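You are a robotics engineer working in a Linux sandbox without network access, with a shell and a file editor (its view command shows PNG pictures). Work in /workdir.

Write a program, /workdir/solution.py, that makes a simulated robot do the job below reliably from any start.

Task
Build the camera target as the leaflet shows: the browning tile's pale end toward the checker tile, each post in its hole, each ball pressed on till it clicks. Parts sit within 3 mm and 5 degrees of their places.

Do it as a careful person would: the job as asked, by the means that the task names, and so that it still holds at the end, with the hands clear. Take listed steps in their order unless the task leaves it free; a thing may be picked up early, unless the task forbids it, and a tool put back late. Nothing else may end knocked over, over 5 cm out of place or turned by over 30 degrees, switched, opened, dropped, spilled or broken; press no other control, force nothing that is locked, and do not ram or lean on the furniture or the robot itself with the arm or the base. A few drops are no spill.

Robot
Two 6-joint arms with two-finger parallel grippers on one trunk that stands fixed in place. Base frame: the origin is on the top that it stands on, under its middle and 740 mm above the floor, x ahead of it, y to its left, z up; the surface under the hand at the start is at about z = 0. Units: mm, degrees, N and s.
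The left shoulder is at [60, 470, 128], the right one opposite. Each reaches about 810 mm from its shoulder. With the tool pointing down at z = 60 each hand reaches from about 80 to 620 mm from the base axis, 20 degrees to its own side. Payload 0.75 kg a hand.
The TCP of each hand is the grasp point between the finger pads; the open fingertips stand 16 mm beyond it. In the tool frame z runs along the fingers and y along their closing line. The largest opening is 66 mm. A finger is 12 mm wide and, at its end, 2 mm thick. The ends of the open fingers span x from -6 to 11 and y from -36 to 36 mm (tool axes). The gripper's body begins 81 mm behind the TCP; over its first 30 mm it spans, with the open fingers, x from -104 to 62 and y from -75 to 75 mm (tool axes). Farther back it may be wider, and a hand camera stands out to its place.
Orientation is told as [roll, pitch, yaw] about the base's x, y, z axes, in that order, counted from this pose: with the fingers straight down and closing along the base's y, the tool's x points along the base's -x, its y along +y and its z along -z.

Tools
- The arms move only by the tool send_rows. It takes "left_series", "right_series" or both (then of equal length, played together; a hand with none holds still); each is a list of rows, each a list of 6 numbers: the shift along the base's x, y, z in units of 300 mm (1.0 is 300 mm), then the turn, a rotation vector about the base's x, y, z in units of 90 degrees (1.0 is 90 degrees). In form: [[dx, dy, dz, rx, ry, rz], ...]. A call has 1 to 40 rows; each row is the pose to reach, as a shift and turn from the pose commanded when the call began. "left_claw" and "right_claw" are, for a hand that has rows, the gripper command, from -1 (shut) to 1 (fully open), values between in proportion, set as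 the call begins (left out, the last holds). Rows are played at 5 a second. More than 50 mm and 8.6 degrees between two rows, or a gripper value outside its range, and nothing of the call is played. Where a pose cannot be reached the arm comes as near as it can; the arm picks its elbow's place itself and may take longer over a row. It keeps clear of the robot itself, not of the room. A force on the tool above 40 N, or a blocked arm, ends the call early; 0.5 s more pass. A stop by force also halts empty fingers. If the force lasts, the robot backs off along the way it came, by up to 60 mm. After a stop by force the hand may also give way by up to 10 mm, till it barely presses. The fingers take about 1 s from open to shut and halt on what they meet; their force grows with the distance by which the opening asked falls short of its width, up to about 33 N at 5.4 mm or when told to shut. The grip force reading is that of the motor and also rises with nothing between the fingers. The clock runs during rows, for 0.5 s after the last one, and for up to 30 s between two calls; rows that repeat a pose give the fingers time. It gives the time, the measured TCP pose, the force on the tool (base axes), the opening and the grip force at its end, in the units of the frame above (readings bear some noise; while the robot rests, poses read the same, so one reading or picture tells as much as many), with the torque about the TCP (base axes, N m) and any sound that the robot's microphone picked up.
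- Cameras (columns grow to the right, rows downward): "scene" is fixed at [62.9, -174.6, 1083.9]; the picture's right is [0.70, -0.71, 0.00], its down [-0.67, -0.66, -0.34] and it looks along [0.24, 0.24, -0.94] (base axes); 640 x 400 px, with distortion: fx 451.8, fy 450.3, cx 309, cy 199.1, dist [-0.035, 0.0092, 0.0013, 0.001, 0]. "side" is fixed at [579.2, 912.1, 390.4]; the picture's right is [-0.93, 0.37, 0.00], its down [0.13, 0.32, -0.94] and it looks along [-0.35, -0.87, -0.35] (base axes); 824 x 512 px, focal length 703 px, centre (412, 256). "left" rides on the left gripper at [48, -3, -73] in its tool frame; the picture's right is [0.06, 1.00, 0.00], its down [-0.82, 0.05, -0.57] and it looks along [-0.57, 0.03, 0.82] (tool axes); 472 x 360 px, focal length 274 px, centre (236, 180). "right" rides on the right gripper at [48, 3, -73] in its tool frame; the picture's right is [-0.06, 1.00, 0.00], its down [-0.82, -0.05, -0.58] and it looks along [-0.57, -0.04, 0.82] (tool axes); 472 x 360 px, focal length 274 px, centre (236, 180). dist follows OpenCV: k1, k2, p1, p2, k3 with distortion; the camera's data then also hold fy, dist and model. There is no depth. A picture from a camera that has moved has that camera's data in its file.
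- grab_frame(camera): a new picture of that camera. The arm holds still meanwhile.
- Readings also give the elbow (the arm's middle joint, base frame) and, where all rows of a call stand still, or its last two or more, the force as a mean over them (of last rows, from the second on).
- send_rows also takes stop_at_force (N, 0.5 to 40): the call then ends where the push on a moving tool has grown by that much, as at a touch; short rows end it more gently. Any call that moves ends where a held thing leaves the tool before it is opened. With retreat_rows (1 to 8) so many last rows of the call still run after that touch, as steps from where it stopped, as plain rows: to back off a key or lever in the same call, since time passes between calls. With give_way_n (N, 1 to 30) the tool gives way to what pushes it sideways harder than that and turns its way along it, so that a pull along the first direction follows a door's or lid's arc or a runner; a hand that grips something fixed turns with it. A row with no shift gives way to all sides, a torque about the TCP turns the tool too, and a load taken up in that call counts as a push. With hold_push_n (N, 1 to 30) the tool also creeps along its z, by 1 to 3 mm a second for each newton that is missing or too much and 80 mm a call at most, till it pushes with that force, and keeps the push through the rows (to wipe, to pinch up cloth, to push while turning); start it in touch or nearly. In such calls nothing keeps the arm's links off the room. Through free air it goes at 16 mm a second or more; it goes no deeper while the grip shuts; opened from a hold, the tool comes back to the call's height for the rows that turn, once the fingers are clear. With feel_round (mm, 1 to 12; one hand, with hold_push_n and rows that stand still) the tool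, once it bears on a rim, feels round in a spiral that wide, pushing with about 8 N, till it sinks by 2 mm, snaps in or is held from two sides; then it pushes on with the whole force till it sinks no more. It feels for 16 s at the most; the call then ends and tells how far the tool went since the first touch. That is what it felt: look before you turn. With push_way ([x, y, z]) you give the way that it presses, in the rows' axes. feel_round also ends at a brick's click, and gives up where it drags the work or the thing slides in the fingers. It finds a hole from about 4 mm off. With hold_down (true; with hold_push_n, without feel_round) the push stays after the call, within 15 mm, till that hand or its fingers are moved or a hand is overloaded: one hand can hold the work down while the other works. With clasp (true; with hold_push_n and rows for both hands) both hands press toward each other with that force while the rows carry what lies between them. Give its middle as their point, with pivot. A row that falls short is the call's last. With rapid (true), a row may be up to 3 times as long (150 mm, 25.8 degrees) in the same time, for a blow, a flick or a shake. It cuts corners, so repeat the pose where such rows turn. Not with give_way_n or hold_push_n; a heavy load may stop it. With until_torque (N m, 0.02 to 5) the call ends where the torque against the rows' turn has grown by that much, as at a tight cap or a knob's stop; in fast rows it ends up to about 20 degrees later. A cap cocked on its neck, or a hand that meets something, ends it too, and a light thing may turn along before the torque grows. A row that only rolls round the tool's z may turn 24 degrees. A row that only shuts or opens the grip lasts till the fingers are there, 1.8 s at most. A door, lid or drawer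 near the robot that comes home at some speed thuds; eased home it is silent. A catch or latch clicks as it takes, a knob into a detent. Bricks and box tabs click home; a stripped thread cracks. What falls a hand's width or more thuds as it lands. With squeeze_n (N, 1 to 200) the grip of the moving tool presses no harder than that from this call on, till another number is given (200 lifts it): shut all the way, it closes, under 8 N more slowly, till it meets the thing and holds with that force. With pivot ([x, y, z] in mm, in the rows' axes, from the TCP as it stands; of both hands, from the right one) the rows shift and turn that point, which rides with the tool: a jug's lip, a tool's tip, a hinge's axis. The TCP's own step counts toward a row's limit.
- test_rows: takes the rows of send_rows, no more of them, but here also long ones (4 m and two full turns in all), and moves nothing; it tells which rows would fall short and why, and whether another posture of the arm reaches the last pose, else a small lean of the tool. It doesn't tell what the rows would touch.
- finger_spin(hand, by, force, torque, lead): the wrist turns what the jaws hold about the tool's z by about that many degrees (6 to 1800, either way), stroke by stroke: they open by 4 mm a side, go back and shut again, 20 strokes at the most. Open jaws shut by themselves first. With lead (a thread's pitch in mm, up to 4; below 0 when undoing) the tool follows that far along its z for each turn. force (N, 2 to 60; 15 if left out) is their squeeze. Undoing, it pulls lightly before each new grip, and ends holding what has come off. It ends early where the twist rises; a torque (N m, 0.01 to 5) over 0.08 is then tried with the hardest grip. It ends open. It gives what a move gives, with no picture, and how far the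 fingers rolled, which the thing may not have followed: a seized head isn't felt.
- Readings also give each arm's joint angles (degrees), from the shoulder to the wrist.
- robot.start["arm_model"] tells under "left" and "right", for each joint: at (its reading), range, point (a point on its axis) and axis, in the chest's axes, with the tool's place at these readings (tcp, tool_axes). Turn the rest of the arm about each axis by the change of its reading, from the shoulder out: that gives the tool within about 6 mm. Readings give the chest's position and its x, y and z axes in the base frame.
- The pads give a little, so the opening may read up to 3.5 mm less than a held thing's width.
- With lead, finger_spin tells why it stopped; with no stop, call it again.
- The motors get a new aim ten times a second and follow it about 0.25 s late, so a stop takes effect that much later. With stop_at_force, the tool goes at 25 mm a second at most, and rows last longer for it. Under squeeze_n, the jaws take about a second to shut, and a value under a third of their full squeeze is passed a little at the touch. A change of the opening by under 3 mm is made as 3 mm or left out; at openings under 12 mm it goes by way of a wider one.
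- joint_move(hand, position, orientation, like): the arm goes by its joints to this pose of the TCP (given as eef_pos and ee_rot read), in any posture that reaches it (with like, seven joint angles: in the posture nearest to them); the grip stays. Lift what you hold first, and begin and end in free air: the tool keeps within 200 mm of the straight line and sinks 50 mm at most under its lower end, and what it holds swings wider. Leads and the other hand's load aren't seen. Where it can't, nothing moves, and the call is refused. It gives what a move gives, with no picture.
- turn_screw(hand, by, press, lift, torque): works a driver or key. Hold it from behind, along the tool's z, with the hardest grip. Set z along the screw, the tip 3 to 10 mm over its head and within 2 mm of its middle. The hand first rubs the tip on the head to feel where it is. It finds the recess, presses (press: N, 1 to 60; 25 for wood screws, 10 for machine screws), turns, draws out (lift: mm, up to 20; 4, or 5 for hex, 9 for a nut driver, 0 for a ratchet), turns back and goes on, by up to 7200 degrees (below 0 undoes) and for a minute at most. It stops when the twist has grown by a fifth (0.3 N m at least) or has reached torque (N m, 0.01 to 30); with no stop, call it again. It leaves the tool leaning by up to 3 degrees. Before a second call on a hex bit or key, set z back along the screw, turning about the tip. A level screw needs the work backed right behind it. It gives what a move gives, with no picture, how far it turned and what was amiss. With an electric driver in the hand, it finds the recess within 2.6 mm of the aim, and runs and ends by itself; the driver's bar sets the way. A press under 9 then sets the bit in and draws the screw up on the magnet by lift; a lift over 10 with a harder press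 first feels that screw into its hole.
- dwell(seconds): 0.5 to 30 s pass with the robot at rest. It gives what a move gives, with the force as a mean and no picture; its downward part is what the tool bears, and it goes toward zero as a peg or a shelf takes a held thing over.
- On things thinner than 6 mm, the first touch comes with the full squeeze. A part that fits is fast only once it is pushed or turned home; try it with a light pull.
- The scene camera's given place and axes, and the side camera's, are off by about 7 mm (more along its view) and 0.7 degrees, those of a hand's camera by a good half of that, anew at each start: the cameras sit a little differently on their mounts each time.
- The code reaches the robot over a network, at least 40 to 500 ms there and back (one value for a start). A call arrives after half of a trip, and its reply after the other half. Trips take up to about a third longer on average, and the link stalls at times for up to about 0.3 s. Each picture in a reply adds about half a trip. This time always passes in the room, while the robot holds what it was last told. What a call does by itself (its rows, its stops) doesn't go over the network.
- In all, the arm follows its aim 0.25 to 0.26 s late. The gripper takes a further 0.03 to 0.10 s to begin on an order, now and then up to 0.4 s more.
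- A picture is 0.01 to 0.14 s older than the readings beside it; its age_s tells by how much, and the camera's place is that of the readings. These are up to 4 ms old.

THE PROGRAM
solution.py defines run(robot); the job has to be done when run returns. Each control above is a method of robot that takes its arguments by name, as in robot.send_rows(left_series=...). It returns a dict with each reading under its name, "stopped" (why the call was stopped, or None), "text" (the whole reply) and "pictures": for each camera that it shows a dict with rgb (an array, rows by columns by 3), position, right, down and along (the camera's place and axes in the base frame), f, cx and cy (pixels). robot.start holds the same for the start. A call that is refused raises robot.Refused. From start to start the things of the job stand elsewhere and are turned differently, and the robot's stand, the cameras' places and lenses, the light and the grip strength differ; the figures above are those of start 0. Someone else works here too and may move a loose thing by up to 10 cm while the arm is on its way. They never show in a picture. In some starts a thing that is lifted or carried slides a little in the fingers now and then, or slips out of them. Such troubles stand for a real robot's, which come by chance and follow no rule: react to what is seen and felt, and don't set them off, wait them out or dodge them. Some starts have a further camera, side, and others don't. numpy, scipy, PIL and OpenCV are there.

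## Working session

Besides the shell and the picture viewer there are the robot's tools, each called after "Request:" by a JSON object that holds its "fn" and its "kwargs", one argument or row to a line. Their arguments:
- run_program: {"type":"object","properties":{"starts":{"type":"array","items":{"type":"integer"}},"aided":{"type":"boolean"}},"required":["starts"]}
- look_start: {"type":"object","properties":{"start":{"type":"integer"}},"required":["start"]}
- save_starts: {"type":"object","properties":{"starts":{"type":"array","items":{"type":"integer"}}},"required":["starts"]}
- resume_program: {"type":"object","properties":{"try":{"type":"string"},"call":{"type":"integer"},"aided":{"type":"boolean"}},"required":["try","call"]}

Start 0 reads:
clock: 0.0
left_eef_pos: [270.6, 229.2, 314.1]
left_ee_rot: [0.8, 0.7, -0.1]
left_force: [0.6, -0.7, 0.1]
left_ft_torque: [-0.05, -0.02, 0.01]
left_grip_width: 65.9
left_grasp_force: 0.1
left_joint angles: [48.8, -4.6, 0.0, 78.8, 0.0, 107.0, 48.7]
left_elbow: [83.0, 444.0, 431.9]
right_eef_pos: [286.5, -13.6, 213.4]
right_ee_rot: [-1.2, 0.7, 0.5]
right_force: [-0.3, -0.7, -0.9]
right_ft_torque: [0.04, 0.0, -0.03]
right_grip_width: 65.9
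right_grasp_force: 0.0
right_joint angles: [63.6, 36.1, 0.0, 39.0, 0.1, 106.4, 63.1]
right_elbow: [160.0, -269.0, 336.0]
chest position: [0.0, 0.0, 127.9]
chest axes: [[1.0, 0.0, 0.0], [0.0, 1.0, 0.0], [0.0, 0.0, 1.0]]
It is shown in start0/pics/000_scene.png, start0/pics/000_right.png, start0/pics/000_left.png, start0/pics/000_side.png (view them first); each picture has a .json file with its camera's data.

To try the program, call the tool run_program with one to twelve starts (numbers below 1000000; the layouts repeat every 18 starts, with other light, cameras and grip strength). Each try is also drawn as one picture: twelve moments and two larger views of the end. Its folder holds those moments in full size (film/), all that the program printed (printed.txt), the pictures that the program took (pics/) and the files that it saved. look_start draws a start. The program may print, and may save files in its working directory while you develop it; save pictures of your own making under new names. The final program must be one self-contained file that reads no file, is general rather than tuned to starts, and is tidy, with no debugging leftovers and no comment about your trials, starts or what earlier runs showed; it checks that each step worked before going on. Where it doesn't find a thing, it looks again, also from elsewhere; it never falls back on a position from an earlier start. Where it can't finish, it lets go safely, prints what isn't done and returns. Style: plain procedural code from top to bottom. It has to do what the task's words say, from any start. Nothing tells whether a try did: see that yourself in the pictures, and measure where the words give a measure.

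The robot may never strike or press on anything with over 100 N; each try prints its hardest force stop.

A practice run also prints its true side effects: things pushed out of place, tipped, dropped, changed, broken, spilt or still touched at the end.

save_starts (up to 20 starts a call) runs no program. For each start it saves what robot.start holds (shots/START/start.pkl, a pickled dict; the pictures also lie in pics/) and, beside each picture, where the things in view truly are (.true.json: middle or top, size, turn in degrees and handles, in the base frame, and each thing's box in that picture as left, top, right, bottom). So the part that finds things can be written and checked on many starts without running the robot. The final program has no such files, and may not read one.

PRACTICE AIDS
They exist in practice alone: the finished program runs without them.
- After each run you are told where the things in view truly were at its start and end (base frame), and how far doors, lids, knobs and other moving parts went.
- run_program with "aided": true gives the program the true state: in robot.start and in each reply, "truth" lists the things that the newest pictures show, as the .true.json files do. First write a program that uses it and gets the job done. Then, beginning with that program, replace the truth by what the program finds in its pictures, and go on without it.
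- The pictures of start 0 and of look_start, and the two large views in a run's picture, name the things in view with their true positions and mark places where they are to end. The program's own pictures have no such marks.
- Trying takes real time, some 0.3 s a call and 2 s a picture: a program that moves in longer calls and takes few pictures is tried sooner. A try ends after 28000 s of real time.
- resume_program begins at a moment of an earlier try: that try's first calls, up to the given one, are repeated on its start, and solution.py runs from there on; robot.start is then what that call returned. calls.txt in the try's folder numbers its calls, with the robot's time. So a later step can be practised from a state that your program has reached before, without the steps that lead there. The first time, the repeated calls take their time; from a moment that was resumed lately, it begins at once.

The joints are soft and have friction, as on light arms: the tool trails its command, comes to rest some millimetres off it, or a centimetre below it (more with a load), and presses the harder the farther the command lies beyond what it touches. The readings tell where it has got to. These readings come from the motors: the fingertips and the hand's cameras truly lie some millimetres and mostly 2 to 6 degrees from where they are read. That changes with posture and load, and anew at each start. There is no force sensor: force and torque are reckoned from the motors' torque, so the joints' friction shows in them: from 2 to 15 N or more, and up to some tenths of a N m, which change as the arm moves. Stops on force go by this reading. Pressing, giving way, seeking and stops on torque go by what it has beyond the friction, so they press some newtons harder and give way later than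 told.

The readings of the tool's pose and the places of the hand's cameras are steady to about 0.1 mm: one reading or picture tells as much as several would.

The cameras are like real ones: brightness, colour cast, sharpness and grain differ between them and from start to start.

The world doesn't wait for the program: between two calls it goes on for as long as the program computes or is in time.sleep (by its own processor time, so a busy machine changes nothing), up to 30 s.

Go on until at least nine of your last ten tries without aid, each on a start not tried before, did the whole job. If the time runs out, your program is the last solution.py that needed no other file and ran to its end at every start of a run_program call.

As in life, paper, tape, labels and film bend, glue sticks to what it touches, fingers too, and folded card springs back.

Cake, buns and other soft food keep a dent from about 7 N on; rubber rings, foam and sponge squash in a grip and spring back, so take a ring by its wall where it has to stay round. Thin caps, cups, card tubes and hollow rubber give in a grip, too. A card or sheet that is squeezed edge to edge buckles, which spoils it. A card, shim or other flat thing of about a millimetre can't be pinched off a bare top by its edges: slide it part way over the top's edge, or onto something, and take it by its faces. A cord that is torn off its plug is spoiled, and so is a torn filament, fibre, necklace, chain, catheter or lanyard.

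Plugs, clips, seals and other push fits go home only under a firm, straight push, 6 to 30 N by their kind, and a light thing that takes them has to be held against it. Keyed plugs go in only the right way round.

```bash
cd /workdir; ls -laR . | head -50; cat start0/pics/*.json; nproc; free -g; python3 -c "import cv2, numpy, scipy; print(cv2.__version__, numpy.__version__, scipy.__version__)"
```

```text
.:
total 16
drwxr-xr-x  4 agent agent 4096 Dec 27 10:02 .
drwxr-xr-x 22 root  root  4096 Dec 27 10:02 ..
drwxr-xr-x  2 agent agent 4096 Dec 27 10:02 pics
drwxr-xr-x  3 agent agent 4096 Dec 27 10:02 start0

./pics:
total 8
drwxr-xr-x 2 agent agent 4096 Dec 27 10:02 .
drwxr-xr-x 4 agent agent 4096 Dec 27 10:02 ..

./start0:
total 12
drwxr-xr-x 3 agent agent 4096 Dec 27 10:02 .
drwxr-xr-x 4 agent agent 4096 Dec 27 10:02 ..
drwxr-xr-x 2 agent agent 4096 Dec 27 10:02 pics

./start0/pics:
total 1484
drwxr-xr-x 2 agent agent   4096 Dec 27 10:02 .
drwxr-xr-x 3 agent agent   4096 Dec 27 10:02 ..
-rw-r--r-- 1 agent agent    194 Jan  1  1970 000_left.json
-rw-r--r-- 1 agent agent 264571 Jan  1  1970 000_left.png
-rw-r--r-- 1 agent agent    195 Jan  1  1970 000_right.json
-rw-r--r-- 1 agent agent 211796 Jan  1  1970 000_right.png
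-rw-r--r-- 1 agent agent    270 Jan  1  1970 000_scene.json
-rw-r--r-- 1 agent agent 419420 Jan  1  1970 000_scene.png
-rw-r--r-- 1 agent agent    194 Jan  1  1970 000_side.json
-rw-r--r-- 1 agent agent 592619 Jan  1  1970 000_side.png
{"position": [223.1, 226.2, 387.8], "right": [-0.0568, 0.9982, 0.0154], "down": [0.8238, 0.0382, 0.5656], "along": [0.564, 0.0448, -0.8245], "f": 273.8, "cx": 236.0, "cy": 180.0, "age_s": 0.055}{"position": [240.0, -9.5, 286.4], "right": [0.0522, 0.9984, -0.0219], "down": [0.8238, -0.0307, 0.566], "along": [0.5645, -0.0477, -0.8241], "f": 273.8, "cx": 236.0, "cy": 180.0, "age_s": 0.049}{"position": [62.9, -174.6, 1083.9], "right": [0.7011, -0.7131, 0.0], "down": [-0.6713, -0.66, -0.3374], "along": [0.2406, 0.2365, -0.9414], "f": 451.8, "cx": 309.0, "cy": 199.1, "fy": 450.3, "dist": [-0.035, 0.0092, 0.0013, 0.001, 0], "model": "radial", "age_s": 0.029}{"position": [579.2, 912.1, 390.4], "right": [-0.9279, 0.3727, 0.0], "down": [0.129, 0.3212, -0.9382], "along": [-0.3497, -0.8706, -0.3461], "f": 703.4, "cx": 412.0, "cy": 256.0, "age_s": 0.021}2
               total        used        free      shared  buff/cache   available
Mem:               3           0           3           0           0           3
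Swap:              0           0           0
4.12.0 2.3.5 1.16.1
```

View /workdir/start0/pics/000_scene.png

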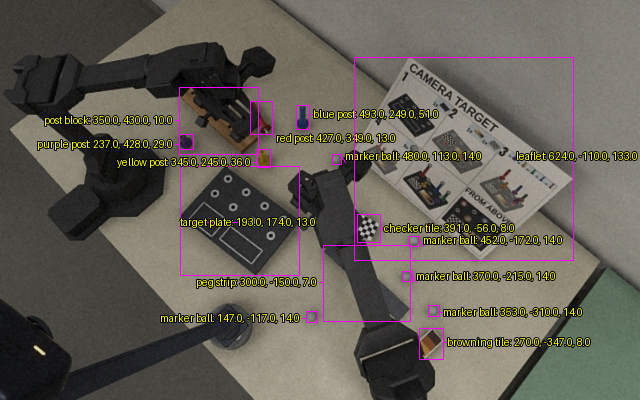

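View /workdir/start0/pics/000_right.png

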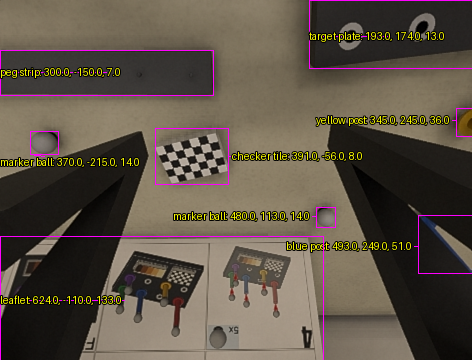

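View /workdir/start0/pics/000_left.png

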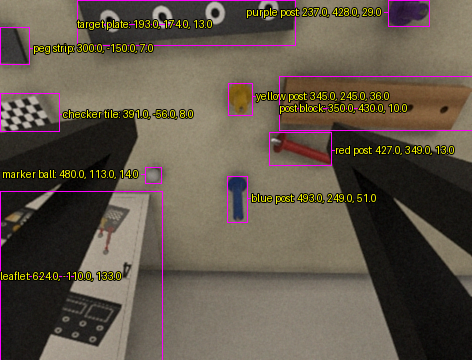

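View /workdir/start0/pics/000_side.png

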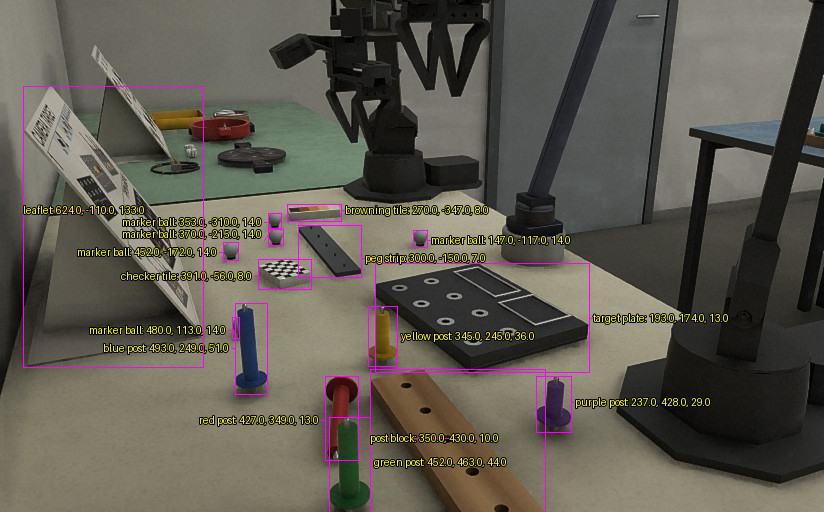

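Request:
{"fn": "save_starts", "kwargs": {
  "starts": [0,1,2,3,4,5,6,7,8,9,10,11,12,13,14,15,16,17]
}}

```text
shots/0: start.pkl, pics/000_scene.true.json, pics/000_right.true.json, pics/000_left.true.json, pics/000_side.true.json
shots/1: start.pkl, pics/000_scene.true.json, pics/000_right.true.json, pics/000_left.true.json, pics/000_side.true.json
shots/2: start.pkl, pics/000_scene.true.json, pics/000_right.true.json, pics/000_left.true.json, pics/000_side.true.json
shots/3: start.pkl, pics/000_scene.true.json, pics/000_right.true.json, pics/000_left.true.json, pics/000_side.true.json
shots/4: start.pkl, pics/000_scene.true.json, pics/000_right.true.json, pics/000_left.true.json, pics/000_side.true.json
shots/5: start.pkl, pics/000_scene.true.json, pics/000_right.true.json, pics/000_left.true.json, pics/000_side.true.json
shots/6: start.pkl, pics/000_scene.true.json, pics/000_right.true.json, pics/000_left.true.json, pics/000_side.true.json
shots/7: start.pkl, pics/000_scene.true.json, pics/000_right.true.json, pics/000_left.true.json, pics/000_side.true.json
shots/8: start.pkl, pics/000_scene.true.json, pics/000_right.true.json, pics/000_left.true.json, pics/000_side.true.json
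shots/9: start.pkl, pics/000_scene.true.json, pics/000_right.true.json, pics/000_left.true.json, pics/000_side.true.json
shots/10: start.pkl, pics/000_scene.true.json, pics/000_right.true.json, pics/000_left.true.json, pics/000_side.true.json
shots/11: start.pkl, pics/000_scene.true.json, pics/000_right.true.json, pics/000_left.true.json, pics/000_side.true.json
shots/12: start.pkl, pics/000_scene.true.json, pics/000_right.true.json, pics/000_left.true.json, pics/000_side.true.json
shots/13: start.pkl, pics/000_scene.true.json, pics/000_right.true.json, pics/000_left.true.json, pics/000_side.true.json
shots/14: start.pkl, pics/000_scene.true.json, pics/000_right.true.json, pics/000_left.true.json, pics/000_side.true.json
shots/15: start.pkl, pics/000_scene.true.json, pics/000_right.true.json, pics/000_left.true.json, pics/000_side.true.json
shots/16: start.pkl, pics/000_scene.true.json, pics/000_right.true.json, pics/000_left.true.json, pics/000_side.true.json
shots/17: start.pkl, pics/000_scene.true.json, pics/000_right.true.json, pics/000_left.true.json, pics/000_side.true.json
```

```bash
cd /workdir; ls -la shots/0 shots/0/pics; cat shots/0/pics/000_scene.true.json; echo; cat shots/0/pics/000_side.true.json; python3 -c "
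import pickle
s=pickle.load(open('shots/0/start.pkl','rb'))
for k,v in s.items():
    if k=='pictures':
        for c,p in v.items(): print(c,{a:(b if a!='rgb' else b.shape) for a,b in p.items()})
    else: print(k,':',v)
"
```

```text
shots/0:
total 3000
drwxr-xr-x  3 agent agent    4096 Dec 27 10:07 .
drwxr-xr-x 20 agent agent    4096 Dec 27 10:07 ..
drwxr-xr-x  2 agent agent    4096 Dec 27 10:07 pics
-rw-r--r--  1 agent agent 3058262 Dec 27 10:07 start.pkl

shots/0/pics:
total 1508
drwxr-xr-x 2 agent agent   4096 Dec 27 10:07 .
drwxr-xr-x 3 agent agent   4096 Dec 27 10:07 ..
-rw-r--r-- 1 agent agent    194 Jan  1  1970 000_left.json
-rw-r--r-- 1 agent agent 269110 Jan  1  1970 000_left.png
-rw-r--r-- 1 agent agent   2498 Jan  1  1970 000_left.true.json
-rw-r--r-- 1 agent agent    195 Jan  1  1970 000_right.json
-rw-r--r-- 1 agent agent 208130 Jan  1  1970 000_right.png
-rw-r--r-- 1 agent agent   2449 Jan  1  1970 000_right.true.json
-rw-r--r-- 1 agent agent    270 Jan  1  1970 000_scene.json
-rw-r--r-- 1 agent agent 423380 Jan  1  1970 000_scene.png
-rw-r--r-- 1 agent agent   2661 Jan  1  1970 000_scene.true.json
-rw-r--r-- 1 agent agent    194 Jan  1  1970 000_side.json
-rw-r--r-- 1 agent agent 596843 Jan  1  1970 000_side.png
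-rw-r--r-- 1 agent agent   2690 Jan  1  1970 000_side.true.json
{"time_s": 0.0, "things": [{"name": "target plate", "centre": [193.0, 174.0, 13.0], "size": [240.0, 170.0, 26.0], "yaw": -83.0, "tilt": 0, "foot_top_z": [0.0, 26.0], "box": [180, 166, 299, 275]}, {"name": "checker tile", "centre": [391.0, -56.0, 8.0], "size": [70.0, 50.0, 16.0], "yaw": -75.0, "tilt": 0, "foot_top_z": [0.0, 16.0], "box": [357, 214, 380, 242]}, {"name": "browning tile", "centre": [270.0, -347.0, 8.0], "size": [96.0, 36.0, 16.0], "yaw": -6.0, "tilt": 0, "foot_top_z": [0.0, 16.0], "box": [419, 328, 443, 359]}, {"name": "red post", "centre": [427.0, 349.0, 13.0], "size": [33.0, 33.0, 117.0], "yaw": 160.0, "tilt": 95, "foot_top_z": [-9.0, 34.0], "box": [250, 101, 272, 134]}, {"name": "blue post", "centre": [493.0, 249.0, 51.0], "size": [33.0, 33.0, 102.0], "yaw": -11.0, "tilt": 0, "foot_top_z": [0.0, 102.0], "box": [296, 105, 309, 129]}, {"name": "green post", "centre": [452.0, 463.0, 44.0], "size": [33.0, 33.0, 87.0], "yaw": 134.0, "tilt": 0, "foot_top_z": [0.0, 87.0]}, {"name": "yellow post", "centre": [345.0, 245.0, 36.0], "size": [33.0, 33.0, 72.0], "yaw": -93.0, "tilt": 0, "foot_top_z": [0.0, 72.0], "box": [257, 149, 270, 167]}, {"name": "purple post", "centre": [237.0, 428.0, 29.0], "size": [33.0, 33.0, 58.0], "yaw": -48.0, "tilt": 0, "foot_top_z": [0.0, 58.0], "box": [179, 134, 193, 149]}, {"name": "marker ball", "centre": [480.0, 113.0, 14.0], "size": [24.0, 23.0, 27.0], "yaw": -42.0, "tilt": 0, "foot_top_z": [0.0, 27.0], "box": [332, 154, 341, 164]}, {"name": "marker ball", "centre": [370.0, -215.0, 14.0], "size": [24.0, 23.0, 27.0], "yaw": 179.0, "tilt": 0, "foot_top_z": [0.0, 27.0], "box": [402, 271, 412, 281]}, {"name": "marker ball", "centre": [147.0, -117.0, 14.0], "size": [24.0, 23.0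, 27.0], "yaw": -173.0, "tilt": 0, "foot_top_z": [0.0, 27.0], "box": [306, 311, 317, 322]}, {"name": "marker ball", "centre": [353.0, -310.0, 14.0], "size": [24.0, 23.0, 27.0], "yaw": 15.0, "tilt": 0, "foot_top_z": [0.0, 27.0], "box": [428, 305, 439, 316]}, {"name": "marker ball", "centre": [452.0, -172.0, 14.0], "size": [24.0, 23.0, 27.0], "yaw": -124.0, "tilt": 0, "foot_top_z": [0.0, 27.0], "box": [409, 236, 419, 246]}, {"name": "peg strip", "centre": [300.0, -150.0, 7.0], "size": [240.0, 40.0, 13.0], "yaw": -90.0, "tilt": 0, "foot_top_z": [0.0, 13.0], "box": [323, 245, 410, 321]}, {"name": "post block", "centre": [350.0, 430.0, 10.0], "size": [250.0, 60.0, 20.0], "yaw": -90.0, "tilt": 0, "foot_top_z": [0.0, 20.0], "box": [179, 87, 258, 154]}, {"name": "leaflet", "centre": [624.0, -110.0, 133.0], "size": [420.0, 193.0, 265.0], "yaw": -90.0, "tilt": 0, "foot_top_z": [0.0, 265.0], "box": [354, 57, 573, 260]}]}
{"time_s": 0.0, "things": [{"name": "target plate", "centre": [193.0, 174.0, 13.0], "size": [240.0, 170.0, 26.0], "yaw": -83.0, "tilt": 0, "foot_top_z": [0.0, 26.0], "box": [375, 263, 589, 372]}, {"name": "checker tile", "centre": [391.0, -56.0, 8.0], "size": [70.0, 50.0, 16.0], "yaw": -75.0, "tilt": 0, "foot_top_z": [0.0, 16.0], "box": [258, 259, 311, 289]}, {"name": "browning tile", "centre": [270.0, -347.0, 8.0], "size": [96.0, 36.0, 16.0], "yaw": -6.0, "tilt": 0, "foot_top_z": [0.0, 16.0], "box": [287, 204, 341, 221]}, {"name": "red post", "centre": [427.0, 349.0, 13.0], "size": [33.0, 33.0, 117.0], "yaw": 160.0, "tilt": 95, "foot_top_z": [-9.0, 34.0], "box": [325, 376, 358, 460]}, {"name": "blue post", "centre": [493.0, 249.0, 51.0], "size": [33.0, 33.0, 102.0], "yaw": -11.0, "tilt": 0, "foot_top_z": [0.0, 102.0], "box": [235, 303, 267, 394]}, {"name": "green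 post", "centre": [452.0, 463.0, 44.0], "size": [33.0, 33.0, 87.0], "yaw": 134.0, "tilt": 0, "foot_top_z": [0.0, 87.0], "box": [329, 417, 370, 512]}, {"name": "yellow post", "centre": [345.0, 245.0, 36.0], "size": [33.0, 33.0, 72.0], "yaw": -93.0, "tilt": 0, "foot_top_z": [0.0, 72.0], "box": [368, 306, 397, 366]}, {"name": "purple post", "centre": [237.0, 428.0, 29.0], "size": [33.0, 33.0, 58.0], "yaw": -48.0, "tilt": 0, "foot_top_z": [0.0, 58.0], "box": [536, 376, 571, 432]}, {"name": "marker ball", "centre": [480.0, 113.0, 14.0], "size": [24.0, 23.0, 27.0], "yaw": -42.0, "tilt": 0, "foot_top_z": [0.0, 27.0], "box": [232, 317, 239, 338]}, {"name": "marker ball", "centre": [370.0, -215.0, 14.0], "size": [24.0, 23.0, 27.0], "yaw": 179.0, "tilt": 0, "foot_top_z": [0.0, 27.0], "box": [268, 229, 283, 245]}, {"name": "marker ball", "centre": [147.0, -117.0, 14.0], "size": [24.0, 23.0, 27.0], "yaw": -173.0, "tilt": 0, "foot_top_z": [0.0, 27.0], "box": [413, 230, 427, 247]}, {"name": "marker ball", "centre": [353.0, -310.0, 14.0], "size": [24.0, 23.0, 27.0], "yaw": 15.0, "tilt": 0, "foot_top_z": [0.0, 27.0], "box": [268, 213, 281, 228]}, {"name": "marker ball", "centre": [452.0, -172.0, 14.0], "size": [24.0, 23.0, 27.0], "yaw": -124.0, "tilt": 0, "foot_top_z": [0.0, 27.0], "box": [223, 242, 238, 260]}, {"name": "peg strip", "centre": [300.0, -150.0, 7.0], "size": [240.0, 40.0, 13.0], "yaw": -90.0, "tilt": 0, "foot_top_z": [0.0, 13.0], "box": [298, 225, 361, 277]}, {"name": "post block", "centre": [350.0, 430.0, 10.0], "size": [250.0, 60.0, 20.0], "yaw": -90.0, "tilt": 0, "foot_top_z": [0.0, 20.0], "box": [370, 369, 545, 512]}, {"name": "leaflet", "centre": [624.0, -110.0, 133.0], "size": [420.0, 193.0, 265.0], "yaw": -90.0, "tilt": 0, "foot_top_z": [0.0, 265.0], "box": [23, 86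, 203, 367]}]}stopped : None
text : clock: 0.0
left_eef_pos: [270.6, 229.2, 314.1]
left_ee_rot: [0.8, 0.7, -0.1]
left_force: [0.6, -0.7, 0.1]
left_ft_torque: [-0.05, -0.02, 0.01]
left_grip_width: 65.9
left_grasp_force: 0.1
left_joint angles: [48.8, -4.6, 0.0, 78.8, 0.0, 107.0, 48.7]
left_elbow: [83.0, 444.0, 431.9]
right_eef_pos: [286.5, -13.6, 213.4]
right_ee_rot: [-1.2, 0.7, 0.5]
right_force: [-0.3, -0.7, -0.9]
right_ft_torque: [0.04, 0.0, -0.03]
right_grip_width: 65.9
right_grasp_force: 0.0
right_joint angles: [63.6, 36.1, 0.0, 39.0, 0.1, 106.4, 63.1]
right_elbow: [160.0, -269.0, 336.0]
chest position: [0.0, 0.0, 127.9]
chest axes: [[1.0, 0.0, 0.0], [0.0, 1.0, 0.0], [0.0, 0.0, 1.0]]
clock : 0.0
left_eef_pos : [270.6, 229.2, 314.1]
left_ee_rot : [0.8, 0.7, -0.1]
left_force : [0.6, -0.7, 0.1]
left_ft_torque : [-0.05, -0.02, 0.01]
left_grip_width : 65.9
left_grasp_force : 0.1
left_joint angles : [48.8, -4.6, 0.0, 78.8, 0.0, 107.0, 48.7]
left_elbow : [83.0, 444.0, 431.9]
right_eef_pos : [286.5, -13.6, 213.4]
right_ee_rot : [-1.2, 0.7, 0.5]
right_force : [-0.3, -0.7, -0.9]
right_ft_torque : [0.04, 0.0, -0.03]
right_grip_width : 65.9
right_grasp_force : 0.0
right_joint angles : [63.6, 36.1, 0.0, 39.0, 0.1, 106.4, 63.1]
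right_elbow : [160.0, -269.0, 336.0]
chest position : [0.0, 0.0, 127.9]
chest axes : [[1.0, 0.0, 0.0], [0.0, 1.0, 0.0], [0.0, 0.0, 1.0]]
scene {'position': array([  62.9, -174.6, 1083.9]), 'right': array([ 0.7011, -0.7131,  0.    ]), 'down': array([-0.6713, -0.66  , -0.3374]), 'along': array([ 0.2406,  0.2365, -0.9414]), 'f': 451.8, 'cx': 309.0, 'cy': 199.1, 'fy': 450.3, 'dist': array([-0.035 ,  0.0092,  0.0013,  0.001 ,  0.    ]), 'model': 'radial', 'age_s': 0.029, 'rgb': (400, 640, 3)}
right {'position': array([240. ,  -9.5, 286.4]), 'right': array([ 0.0522,  0.9984, -0.0219]), 'down': array([ 0.8238, -0.0307,  0.566 ]), 'along': array([ 0.5645, -0.0477, -0.8241]), 'f': 273.8, 'cx': 236.0, 'cy': 180.0, 'age_s': 0.049, 'rgb': (360, 472, 3)}
left {'position': array([223.1, 226.2, 387.8]), 'right': array([-0.0568,  0.9982,  0.0154]), 'down': array([0.8238, 0.0382, 0.5656]), 'along': array([ 0.564 ,  0.0448, -0.8245]), 'f': 273.8, 'cx': 236.0, 'cy': 180.0, 'age_s': 0.055, 'rgb': (360, 472, 3)}
side {'position': array([579.2, 912.1, 390.4]), 'right': array([-0.9279,  0.3727,  0.    ]), 'down': array([ 0.129 ,  0.3212, -0.9382]), 'along': array([-0.3497, -0.8706, -0.3461]), 'f': 703.4, 'cx': 412.0, 'cy': 256.0, 'age_s': 0.021, 'rgb': (512, 824, 3)}
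arm_model : {'left': {'at': [48.85, -4.63, 0.0, 78.76, 0.03, 106.96, 48.68], 'range': [[-175.0, 175.0], [-104.0, 70.0], [0.0, 0.0], [2.0, 178.0], [-175.0, 175.0], [-105.0, 126.0], [-175.0, 175.0]], 'point': [[60.0, 470.0, -48.0], [60.0, 470.0, 0.0], [60.0, 470.0, 0.0], [83.1, 443.5, 303.9], [209.7, 298.7, 358.5], [273.0, 226.3, 385.9], [271.7, 227.7, 281.2]], 'axis': [[0.0, 0.0, -1.0], [0.753, 0.658, 0.0], [0.0, 0.0, 0.0], [0.753, 0.658, 0.0], [-0.633, 0.7243, -0.2734], [0.7531, 0.6579, -0.0005], [0.013, -0.014, 0.9998]], 'slides': [False, False, False, False, False, False, False], 'tcp': [270.5, 229.1, 186.2], 'tool_axes': [[-0.9999, 0.0023, 0.0122], [0.0025, 0.9999, 0.014], [-0.0122, 0.014, -0.9998]]}, 'right': {'at': [63.57, 36.06, 0.0, 38.98, 0.1, 106.4, 63.09], 'range': [[-175.0, 175.0], [-104.0, 70.0], [0.0, 0.0], [2.0, 178.0], [-175.0, 175.0], [-105.0, 126.0], [-175.0, 175.0]], 'point': [[60.0, -470.0, -48.0], [60.0, -470.0, 0.0], [60.0, -470.0, 0.0], [160.0, -268.8, 207.5], [246.0, -95.8, 259.1], [289.0, -9.2, 285.0], [287.7, -11.5, 180.2]], 'axis': [[0.0, 0.0, 1.0], [-0.8955, 0.4451, 0.0], [0.0, 0.0, 0.0], [-0.8955, 0.4451, 0.0], [0.43, 0.8651, 0.2581], [-0.8957, 0.4447, 0.0016], [-0.0127, -0.0219, -0.9997]], 'slides': [False, False, False, False, False, False, False], 'tcp': [286.6, -13.6, 85.3], 'tool_axes': [[-0.9999, -0.0079, 0.012], [-0.0082, 0.9997, -0.0218], [-0.0119, -0.0218, -0.9997]]}}
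```

```bash
cd /workdir; mkdir -p tmp; cat > tmp/mont.py <<'E'
import pickle,numpy as np,cv2,json
S={i:pickle.load(open(f'shots/{i}/start.pkl','rb')) for i in range(18)}
for i in S: print(i,{c:p['rgb'].shape[:2] for c,p in S[i]['pictures'].items()},S[i]['left_eef_pos'],S[i]['right_eef_pos'],S[i]['pictures']['scene']['position'],S[i]['chest position'])
for k in range(3):
    ims=[S[i]['pictures']['scene']['rgb'] for i in range(6*k,6*k+6)]
    ims=[cv2.resize(x,(800,500),interpolation=cv2.INTER_CUBIC) for x in ims]
    m=np.vstack([np.hstack(ims[2*j:2*j+2]) for j in range(3)])
    cv2.imwrite(f'tmp/m{k}.png',m[...,::-1])
for i in S:
    T={}
    import glob
    for f in glob.glob(f'shots/{i}/pics/*.true.json'):
        for t in json.load(open(f))['things']:
            T[(t['name'],tuple(t['centre']))]=t
    print('---',i)
    for k in sorted(T):
        t=T[k];print('  ',t['name'],t['centre'],t['size'],t['yaw'],t['tilt'])
E
python3 tmp/mont.py > tmp/all.txt; head -130 tmp/all.txt
```

```text
0 {'scene': (400, 640), 'right': (360, 472), 'left': (360, 472), 'side': (512, 824)} [270.6, 229.2, 314.1] [286.5, -13.6, 213.4] [  62.9 -174.6 1083.9] [0.0, 0.0, 127.9]
1 {'scene': (400, 640), 'right': (360, 472), 'left': (360, 472), 'side': (512, 824)} [291.9, 408.4, 306.4] [394.5, -469.9, 202.0] [-108.2 -222.7 1178.1] [0.1, 0.0, 128.0]
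2 {'scene': (400, 640), 'right': (360, 472), 'left': (360, 472), 'side': (512, 824)} [332.9, 115.7, 214.3] [333.6, -111.1, 213.8] [ 392.7   67.3 1480.8] [0.1, 0.1, 128.1]
3 {'scene': (400, 640), 'right': (360, 472), 'left': (360, 472), 'side': (512, 824)} [287.2, 3.5, 212.6] [337.6, -360.3, 293.2] [  69.6   55.1 1083.5] [0.1, -0.0, 128.0]
4 {'scene': (400, 640), 'right': (360, 472), 'left': (360, 472), 'side': (512, 824)} [318.8, 153.0, 235.4] [330.8, -119.5, 213.9] [ 350.4  -32.3 1523.3] [-0.0, 0.1, 128.2]
5 {'scene': (400, 640), 'right': (360, 472), 'left': (360, 472), 'side': (512, 824)} [285.3, 211.5, 314.7] [286.3, -16.0, 213.8] [ 403.7  -65.2 1130.4] [0.1, -0.1, 128.0]
6 {'scene': (400, 640), 'right': (360, 472), 'left': (360, 472), 'side': (512, 824)} [333.5, 113.7, 213.5] [313.8, -161.6, 245.2] [-147.1   12.7 1077.8] [0.1, -0.0, 128.1]
7 {'scene': (400, 640), 'right': (360, 472), 'left': (360, 472), 'side': (512, 824)} [326.7, 261.8, 293.9] [344.2, -69.7, 212.6] [  -7.8 -489.7  906.4] [-0.1, -0.2, 128.0]
8 {'scene': (400, 640), 'right': (360, 472), 'left': (360, 472), 'side': (512, 824)} [328.3, 128.5, 214.9] [319.3, -150.1, 264.7] [ -47.   178.3 1109.1] [0.1, 0.0, 127.9]
9 {'scene': (400, 640), 'right': (360, 472), 'left': (360, 472), 'side': (512, 824)} [325.0, 467.6, 337.9] [394.9, -469.7, 202.3] [   2.7   59.9 1187.7] [0.2, -0.3, 127.9]
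10 {'scene': (400, 640), 'right': (360, 472), 'left': (360, 472), 'side': (512, 824)} [327.2, 390.1, 237.3] [394.6, -469.7, 201.7] [-7.000e-01  1.102e+02  1.197e+03] [0.1, 0.0, 127.9]
11 {'scene': (400, 640), 'right': (360, 472), 'left': (360, 472), 'side': (512, 824)} [340.9, 242.8, 267.3] [285.8, -32.6, 256.2] [ -37.6 -288.5 1050. ] [0.0, -0.1, 128.0]
12 {'scene': (400, 640), 'right': (360, 472), 'left': (360, 472), 'side': (512, 824)} [334.3, 115.5, 247.9] [366.5, -199.1, 216.3] [-212.2  -93.4 1417.5] [-0.1, -0.1, 127.9]
13 {'scene': (400, 640), 'right': (360, 472), 'left': (360, 472), 'side': (512, 824)} [338.5, 98.3, 213.4] [323.8, -140.1, 256.2] [ 500.6 -133.8 1499.9] [0.1, -0.1, 128.1]
14 {'scene': (400, 640), 'right': (360, 472), 'left': (360, 472), 'side': (512, 824)} [313.6, 164.4, 250.5] [337.9, -98.2, 214.3] [ 363.6   21.6 1144.1] [-0.1, 0.0, 127.9]
15 {'scene': (400, 640), 'right': (360, 472), 'left': (360, 472), 'side': (512, 824)} [357.7, 216.2, 216.0] [341.0, -85.0, 214.3] [ 623.8  -99.  1073.1] [0.1, -0.0, 128.0]
16 {'scene': (400, 640), 'right': (360, 472), 'left': (360, 472), 'side': (512, 824)} [308.6, 283.0, 321.5] [347.1, -52.1, 213.5] [ 334.    10.9 1506.4] [0.1, 0.2, 128.2]
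17 {'scene': (400, 640), 'right': (360, 472), 'left': (360, 472), 'side': (512, 824)} [349.9, 41.2, 212.6] [280.8, -216.0, 291.8] [ 206.3  -46.8 1108.5] [-0.2, -0.1, 128.0]
--- 0
   blue post [493.0, 249.0, 51.0] [33.0, 33.0, 102.0] -11.0 0
   browning tile [270.0, -347.0, 8.0] [96.0, 36.0, 16.0] -6.0 0
   checker tile [391.0, -56.0, 8.0] [70.0, 50.0, 16.0] -75.0 0
   green post [452.0, 463.0, 44.0] [33.0, 33.0, 87.0] 134.0 0
   leaflet [624.0, -110.0, 133.0] [420.0, 193.0, 265.0] -90.0 0
   marker ball [147.0, -117.0, 14.0] [24.0, 23.0, 27.0] -173.0 0
   marker ball [353.0, -310.0, 14.0] [24.0, 23.0, 27.0] 15.0 0
   marker ball [370.0, -215.0, 14.0] [24.0, 23.0, 27.0] 179.0 0
   marker ball [452.0, -172.0, 14.0] [24.0, 23.0, 27.0] -124.0 0
   marker ball [480.0, 113.0, 14.0] [24.0, 23.0, 27.0] -42.0 0
   peg strip [300.0, -150.0, 7.0] [240.0, 40.0, 13.0] -90.0 0
   post block [350.0, 430.0, 10.0] [250.0, 60.0, 20.0] -90.0 0
   purple post [237.0, 428.0, 29.0] [33.0, 33.0, 58.0] -48.0 0
   red post [427.0, 349.0, 13.0] [33.0, 33.0, 117.0] 160.0 95
   target plate [193.0, 174.0, 13.0] [240.0, 170.0, 26.0] -83.0 0
   yellow post [345.0, 245.0, 36.0] [33.0, 33.0, 72.0] -93.0 0
--- 1
   blue post [406.0, 423.0, 51.0] [33.0, 33.0, 102.0] 46.0 0
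   browning tile [307.0, -286.0, 8.0] [96.0, 36.0, 16.0] -78.0 0
   checker tile [313.0, -131.0, 8.0] [70.0, 50.0, 16.0] -123.0 0
   green post [146.0, 321.0, 12.0] [33.0, 33.0, 87.0] -112.0 98
   leaflet [504.0, -132.0, 133.0] [420.0, 193.0, 265.0] -91.0 0
   marker ball [63.0, 83.0, 14.0] [24.0, 23.0, 27.0] -46.0 0
   marker ball [107.0, -183.0, 14.0] [24.0, 23.0, 27.0] 71.0 0
   marker ball [130.0, 77.0, 14.0] [24.0, 23.0, 27.0] -121.0 0
   marker ball [150.0, -260.0, 14.0] [24.0, 23.0, 27.0] -86.0 0
   marker ball [410.0, 142.0, 14.0] [24.0, 23.0, 27.0] -152.0 0
   peg strip [200.0, -150.0, 7.0] [240.0, 40.0, 13.0] -90.0 0
   post block [250.0, 430.0, 10.0] [250.0, 60.0, 20.0] -90.0 0
   purple post [186.0, 393.0, 29.0] [33.0, 33.0, 58.0] 98.0 0
   red post [291.0, 617.0, 13.0] [33.0, 33.0, 117.0] -75.0 95
   target plate [258.0, 114.0, 13.0] [240.0, 170.0, 26.0] -92.0 0
   yellow post [78.0, 153.0, 36.0] [33.0, 33.0, 72.0] -24.0 0
--- 2
   blue post [372.0, 175.0, 51.0] [33.0, 33.0, 102.0] 144.0 0
   browning tile [359.0, -435.0, 8.0] [96.0, 36.0, 16.0] -73.0 0
   checker tile [272.0, -534.0, 8.0] [70.0, 50.0, 16.0] 104.0 0
   green post [168.0, 92.0, 44.0] [33.0, 33.0, 87.0] 38.0 0
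   leaflet [563.0, -332.0, 133.0] [420.0, 193.0, 265.0] -91.0 0
   marker ball [142.0, -246.0, 14.0] [24.0, 23.0, 27.0] 83.0 0
   marker ball [163.0, -8.0, 14.0] [24.0, 23.0, 27.0] 151.0 0
   marker ball [323.0, -333.0, 14.0] [24.0, 23.0, 27.0] -45.0 0
   marker ball [374.0, -241.0, 14.0] [24.0, 23.0, 27.0] 140.0 0
   marker ball [399.0, -327.0, 14.0] [24.0, 23.0, 27.0] -117.0 0
   peg strip [250.0, -350.0, 7.0] [240.0, 40.0, 13.0] -90.0 0
   post block [300.0, 230.0, 10.0] [250.0, 60.0, 20.0] -90.0 0
   purple post [468.0, 216.0, 29.0] [33.0, 33.0, 58.0] -126.0 0
   red post [187.0, 348.0, 13.0] [33.0, 33.0, 117.0] -1.0 95
   target plate [355.0, -49.0, 13.0] [240.0, 170.0, 26.0] -93.0 0
   yellow post [398.0, 336.0, 36.0] [33.0, 33.0, 72.0] -3.0 0
--- 3
   blue post [521.0, 274.0, 51.0] [33.0, 33.0, 102.0] 63.0 0
   browning tile [202.0, -174.0, 8.0] [96.0, 36.0, 16.0] -107.0 0
   checker tile [455.0, -232.0, 8.0] [70.0, 50.0, 16.0] -174.0 0
   green post [451.0, 330.0, 44.0] [33.0, 33.0, 87.0] 71.0 0
   leaflet [625.0, -274.0, 133.0] [420.0, 193.0, 265.0] -89.0 0
   marker ball [173.0, 50.0, 14.0] [24.0, 23.0, 27.0] -70.0 0
   marker ball [304.0, -494.0, 14.0] [24.0, 23.0, 27.0] -86.0 0
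   marker ball [369.0, -238.0, 14.0] [24.0, 23.0, 27.0] -30.0 0
   marker ball [371.0, -378.0, 14.0] [24.0, 23.0, 27.0] 175.0 0
   marker ball [516.0, 23.0, 14.0] [24.0, 23.0, 27.0] 50.0 0
   peg strip [300.0, -300.0, 7.0] [240.0, 40.0, 13.0] -90.0 0
   post block [350.0, 280.0, 10.0] [250.0, 60.0, 20.0] -90.0 0
   purple post [542.0, 140.0, 29.0] [33.0, 33.0, 58.0] -137.0 0
   red post [423.0, 224.0, 13.0] [33.0, 33.0, 117.0] 7.0 95
   target plate [354.0, 4.0, 13.0] [240.0, 170.0, 26.0] -91.0 0
   yellow post [212.0, -24.0, 36.0] [33.0, 33.0, 72.0] 120.0 0
--- 4
   blue post [162.0, 36.0, 51.0] [33.0, 33.0, 102.0] -143.0 0
   browning tile [377.0, -364.0, 8.0] [96.0, 36.0, 16.0] -126.0 0
   checker tile [339.0, -239.0, 8.0] [70.0, 50.0, 16.0] 159.0 0
   green post [486.0, 25.0, 44.0] [33.0, 33.0, 87.0] 18.0 0
   leaflet [565.0, -307.0, 133.0] [420.0, 193.0, 265.0] -91.0 0
   marker ball [76.0, -264.0, 14.0] [24.0, 23.0, 27.0] -73.0 0
   marker ball [175.0, -70.0, 14.0] [24.0, 23.0, 27.0] 154.0 0
   marker ball [212.0, -495.0, 14.0] [24.0, 23.0, 27.0] 94.0 0
   marker ball [249.0, -402.0, 22.0] [24.0, 23.0, 27.0] -17.0 0
   marker ball [308.0, -150.0, 14.0] [24.0, 23.0, 27.0] -85.0 0
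   peg strip [247.0, -337.0, 7.0] [240.0, 40.0, 13.0] -88.0 0
   post block [300.0, 280.0, 10.0] [250.0, 60.0, 20.0] -90.0 0
   purple post [398.0, 202.0, 29.0] [33.0, 33.0, 58.0] 22.0 0
   red post [408.0, 413.0, 13.0] [33.0, 33.0, 117.0] -132.0 95
   target plate [355.0, 1.0, 13.0] [240.0, 170.0, 26.0] -91.0 0
   yellow post [494.0, 287.0, 36.0] [33.0, 33.0, 72.0] 106.0 0
--- 5
   blue post [338.0, 578.0, 51.0] [33.0, 33.0, 102.0] 139.0 0
   browning tile [392.0, -339.0, 8.0] [96.0, 36.0, 16.0] -165.0 0
   checker tile [453.0, -145.0, 8.0] [70.0, 50.0, 16.0] 79.0 0
   green post [530.0, 184.0, 44.0] [33.0, 33.0, 87.0] 119.0 0
   leaflet [620.0, -184.0, 133.0] [420.0, 193.0, 265.0] -92.0 0
   marker ball [76.0, -127.0, 14.0] [24.0, 23.0, 27.0] -112.0 0
   marker ball [161.0, -367.0, 14.0] [24.0, 23.0, 27.0] -170.0 0
   marker ball [240.0, -143.0, 14.0] [24.0, 23.0, 27.0] -143.0 0
   marker ball [349.0, -128.0, 14.0] [24.0, 23.0, 27.0] -59.0 0
   marker ball [442.0, -31.0, 14.0] [24.0, 23.0, 27.0] -17.0 0
   peg strip [300.0, -200.0, 7.0] [240.0, 40.0, 13.0] -90.0 0
   post block [350.0, 380.0, 10.0] [250.0, 60.0, 20.0] -90.0 0
   purple post [471.0, 309.0, 29.0] [33.0, 33.0, 58.0] -40.0 0
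   red post [181.0, 295.0, 13.0] [33.0, 33.0, 117.0] 29.0 95
   target plate [250.0, 90.0, 13.0] [240.0, 170.0, 26.0] 69.0 0
   yellow post [555.0, 353.0, 36.0] [33.0, 33.0, 72.0] -16.0 0
--- 6
   blue post [345.0, 140.0, 51.0] [33.0, 33.0, 102.0] 147.0 0
   browning tile [38.0, -125.0, 8.0] [96.0, 36.0, 16.0] -5.0 0
   checker tile [320.0, -238.0, 8.0] [70.0, 50.0, 16.0] 43.0 0
   green post [157.0, 228.0, 44.0] [33.0, 33.0, 87.0] 30.0 0
   leaflet [506.0, -280.0, 133.0] [420.0, 193.0, 265.0] -89.0 0
   marker ball [130.0, -80.0, 14.0] [24.0, 23.0, 27.0] -51.0 0
   marker ball [271.0, -330.0, 14.0] [24.0, 23.0, 27.0] 145.0 0
   marker ball [307.0, -520.0, 14.0] [24.0, 23.0, 27.0] 36.0 0
   marker ball [330.0, -467.0, 14.0] [24.0, 23.0, 27.0] -52.0 0
```

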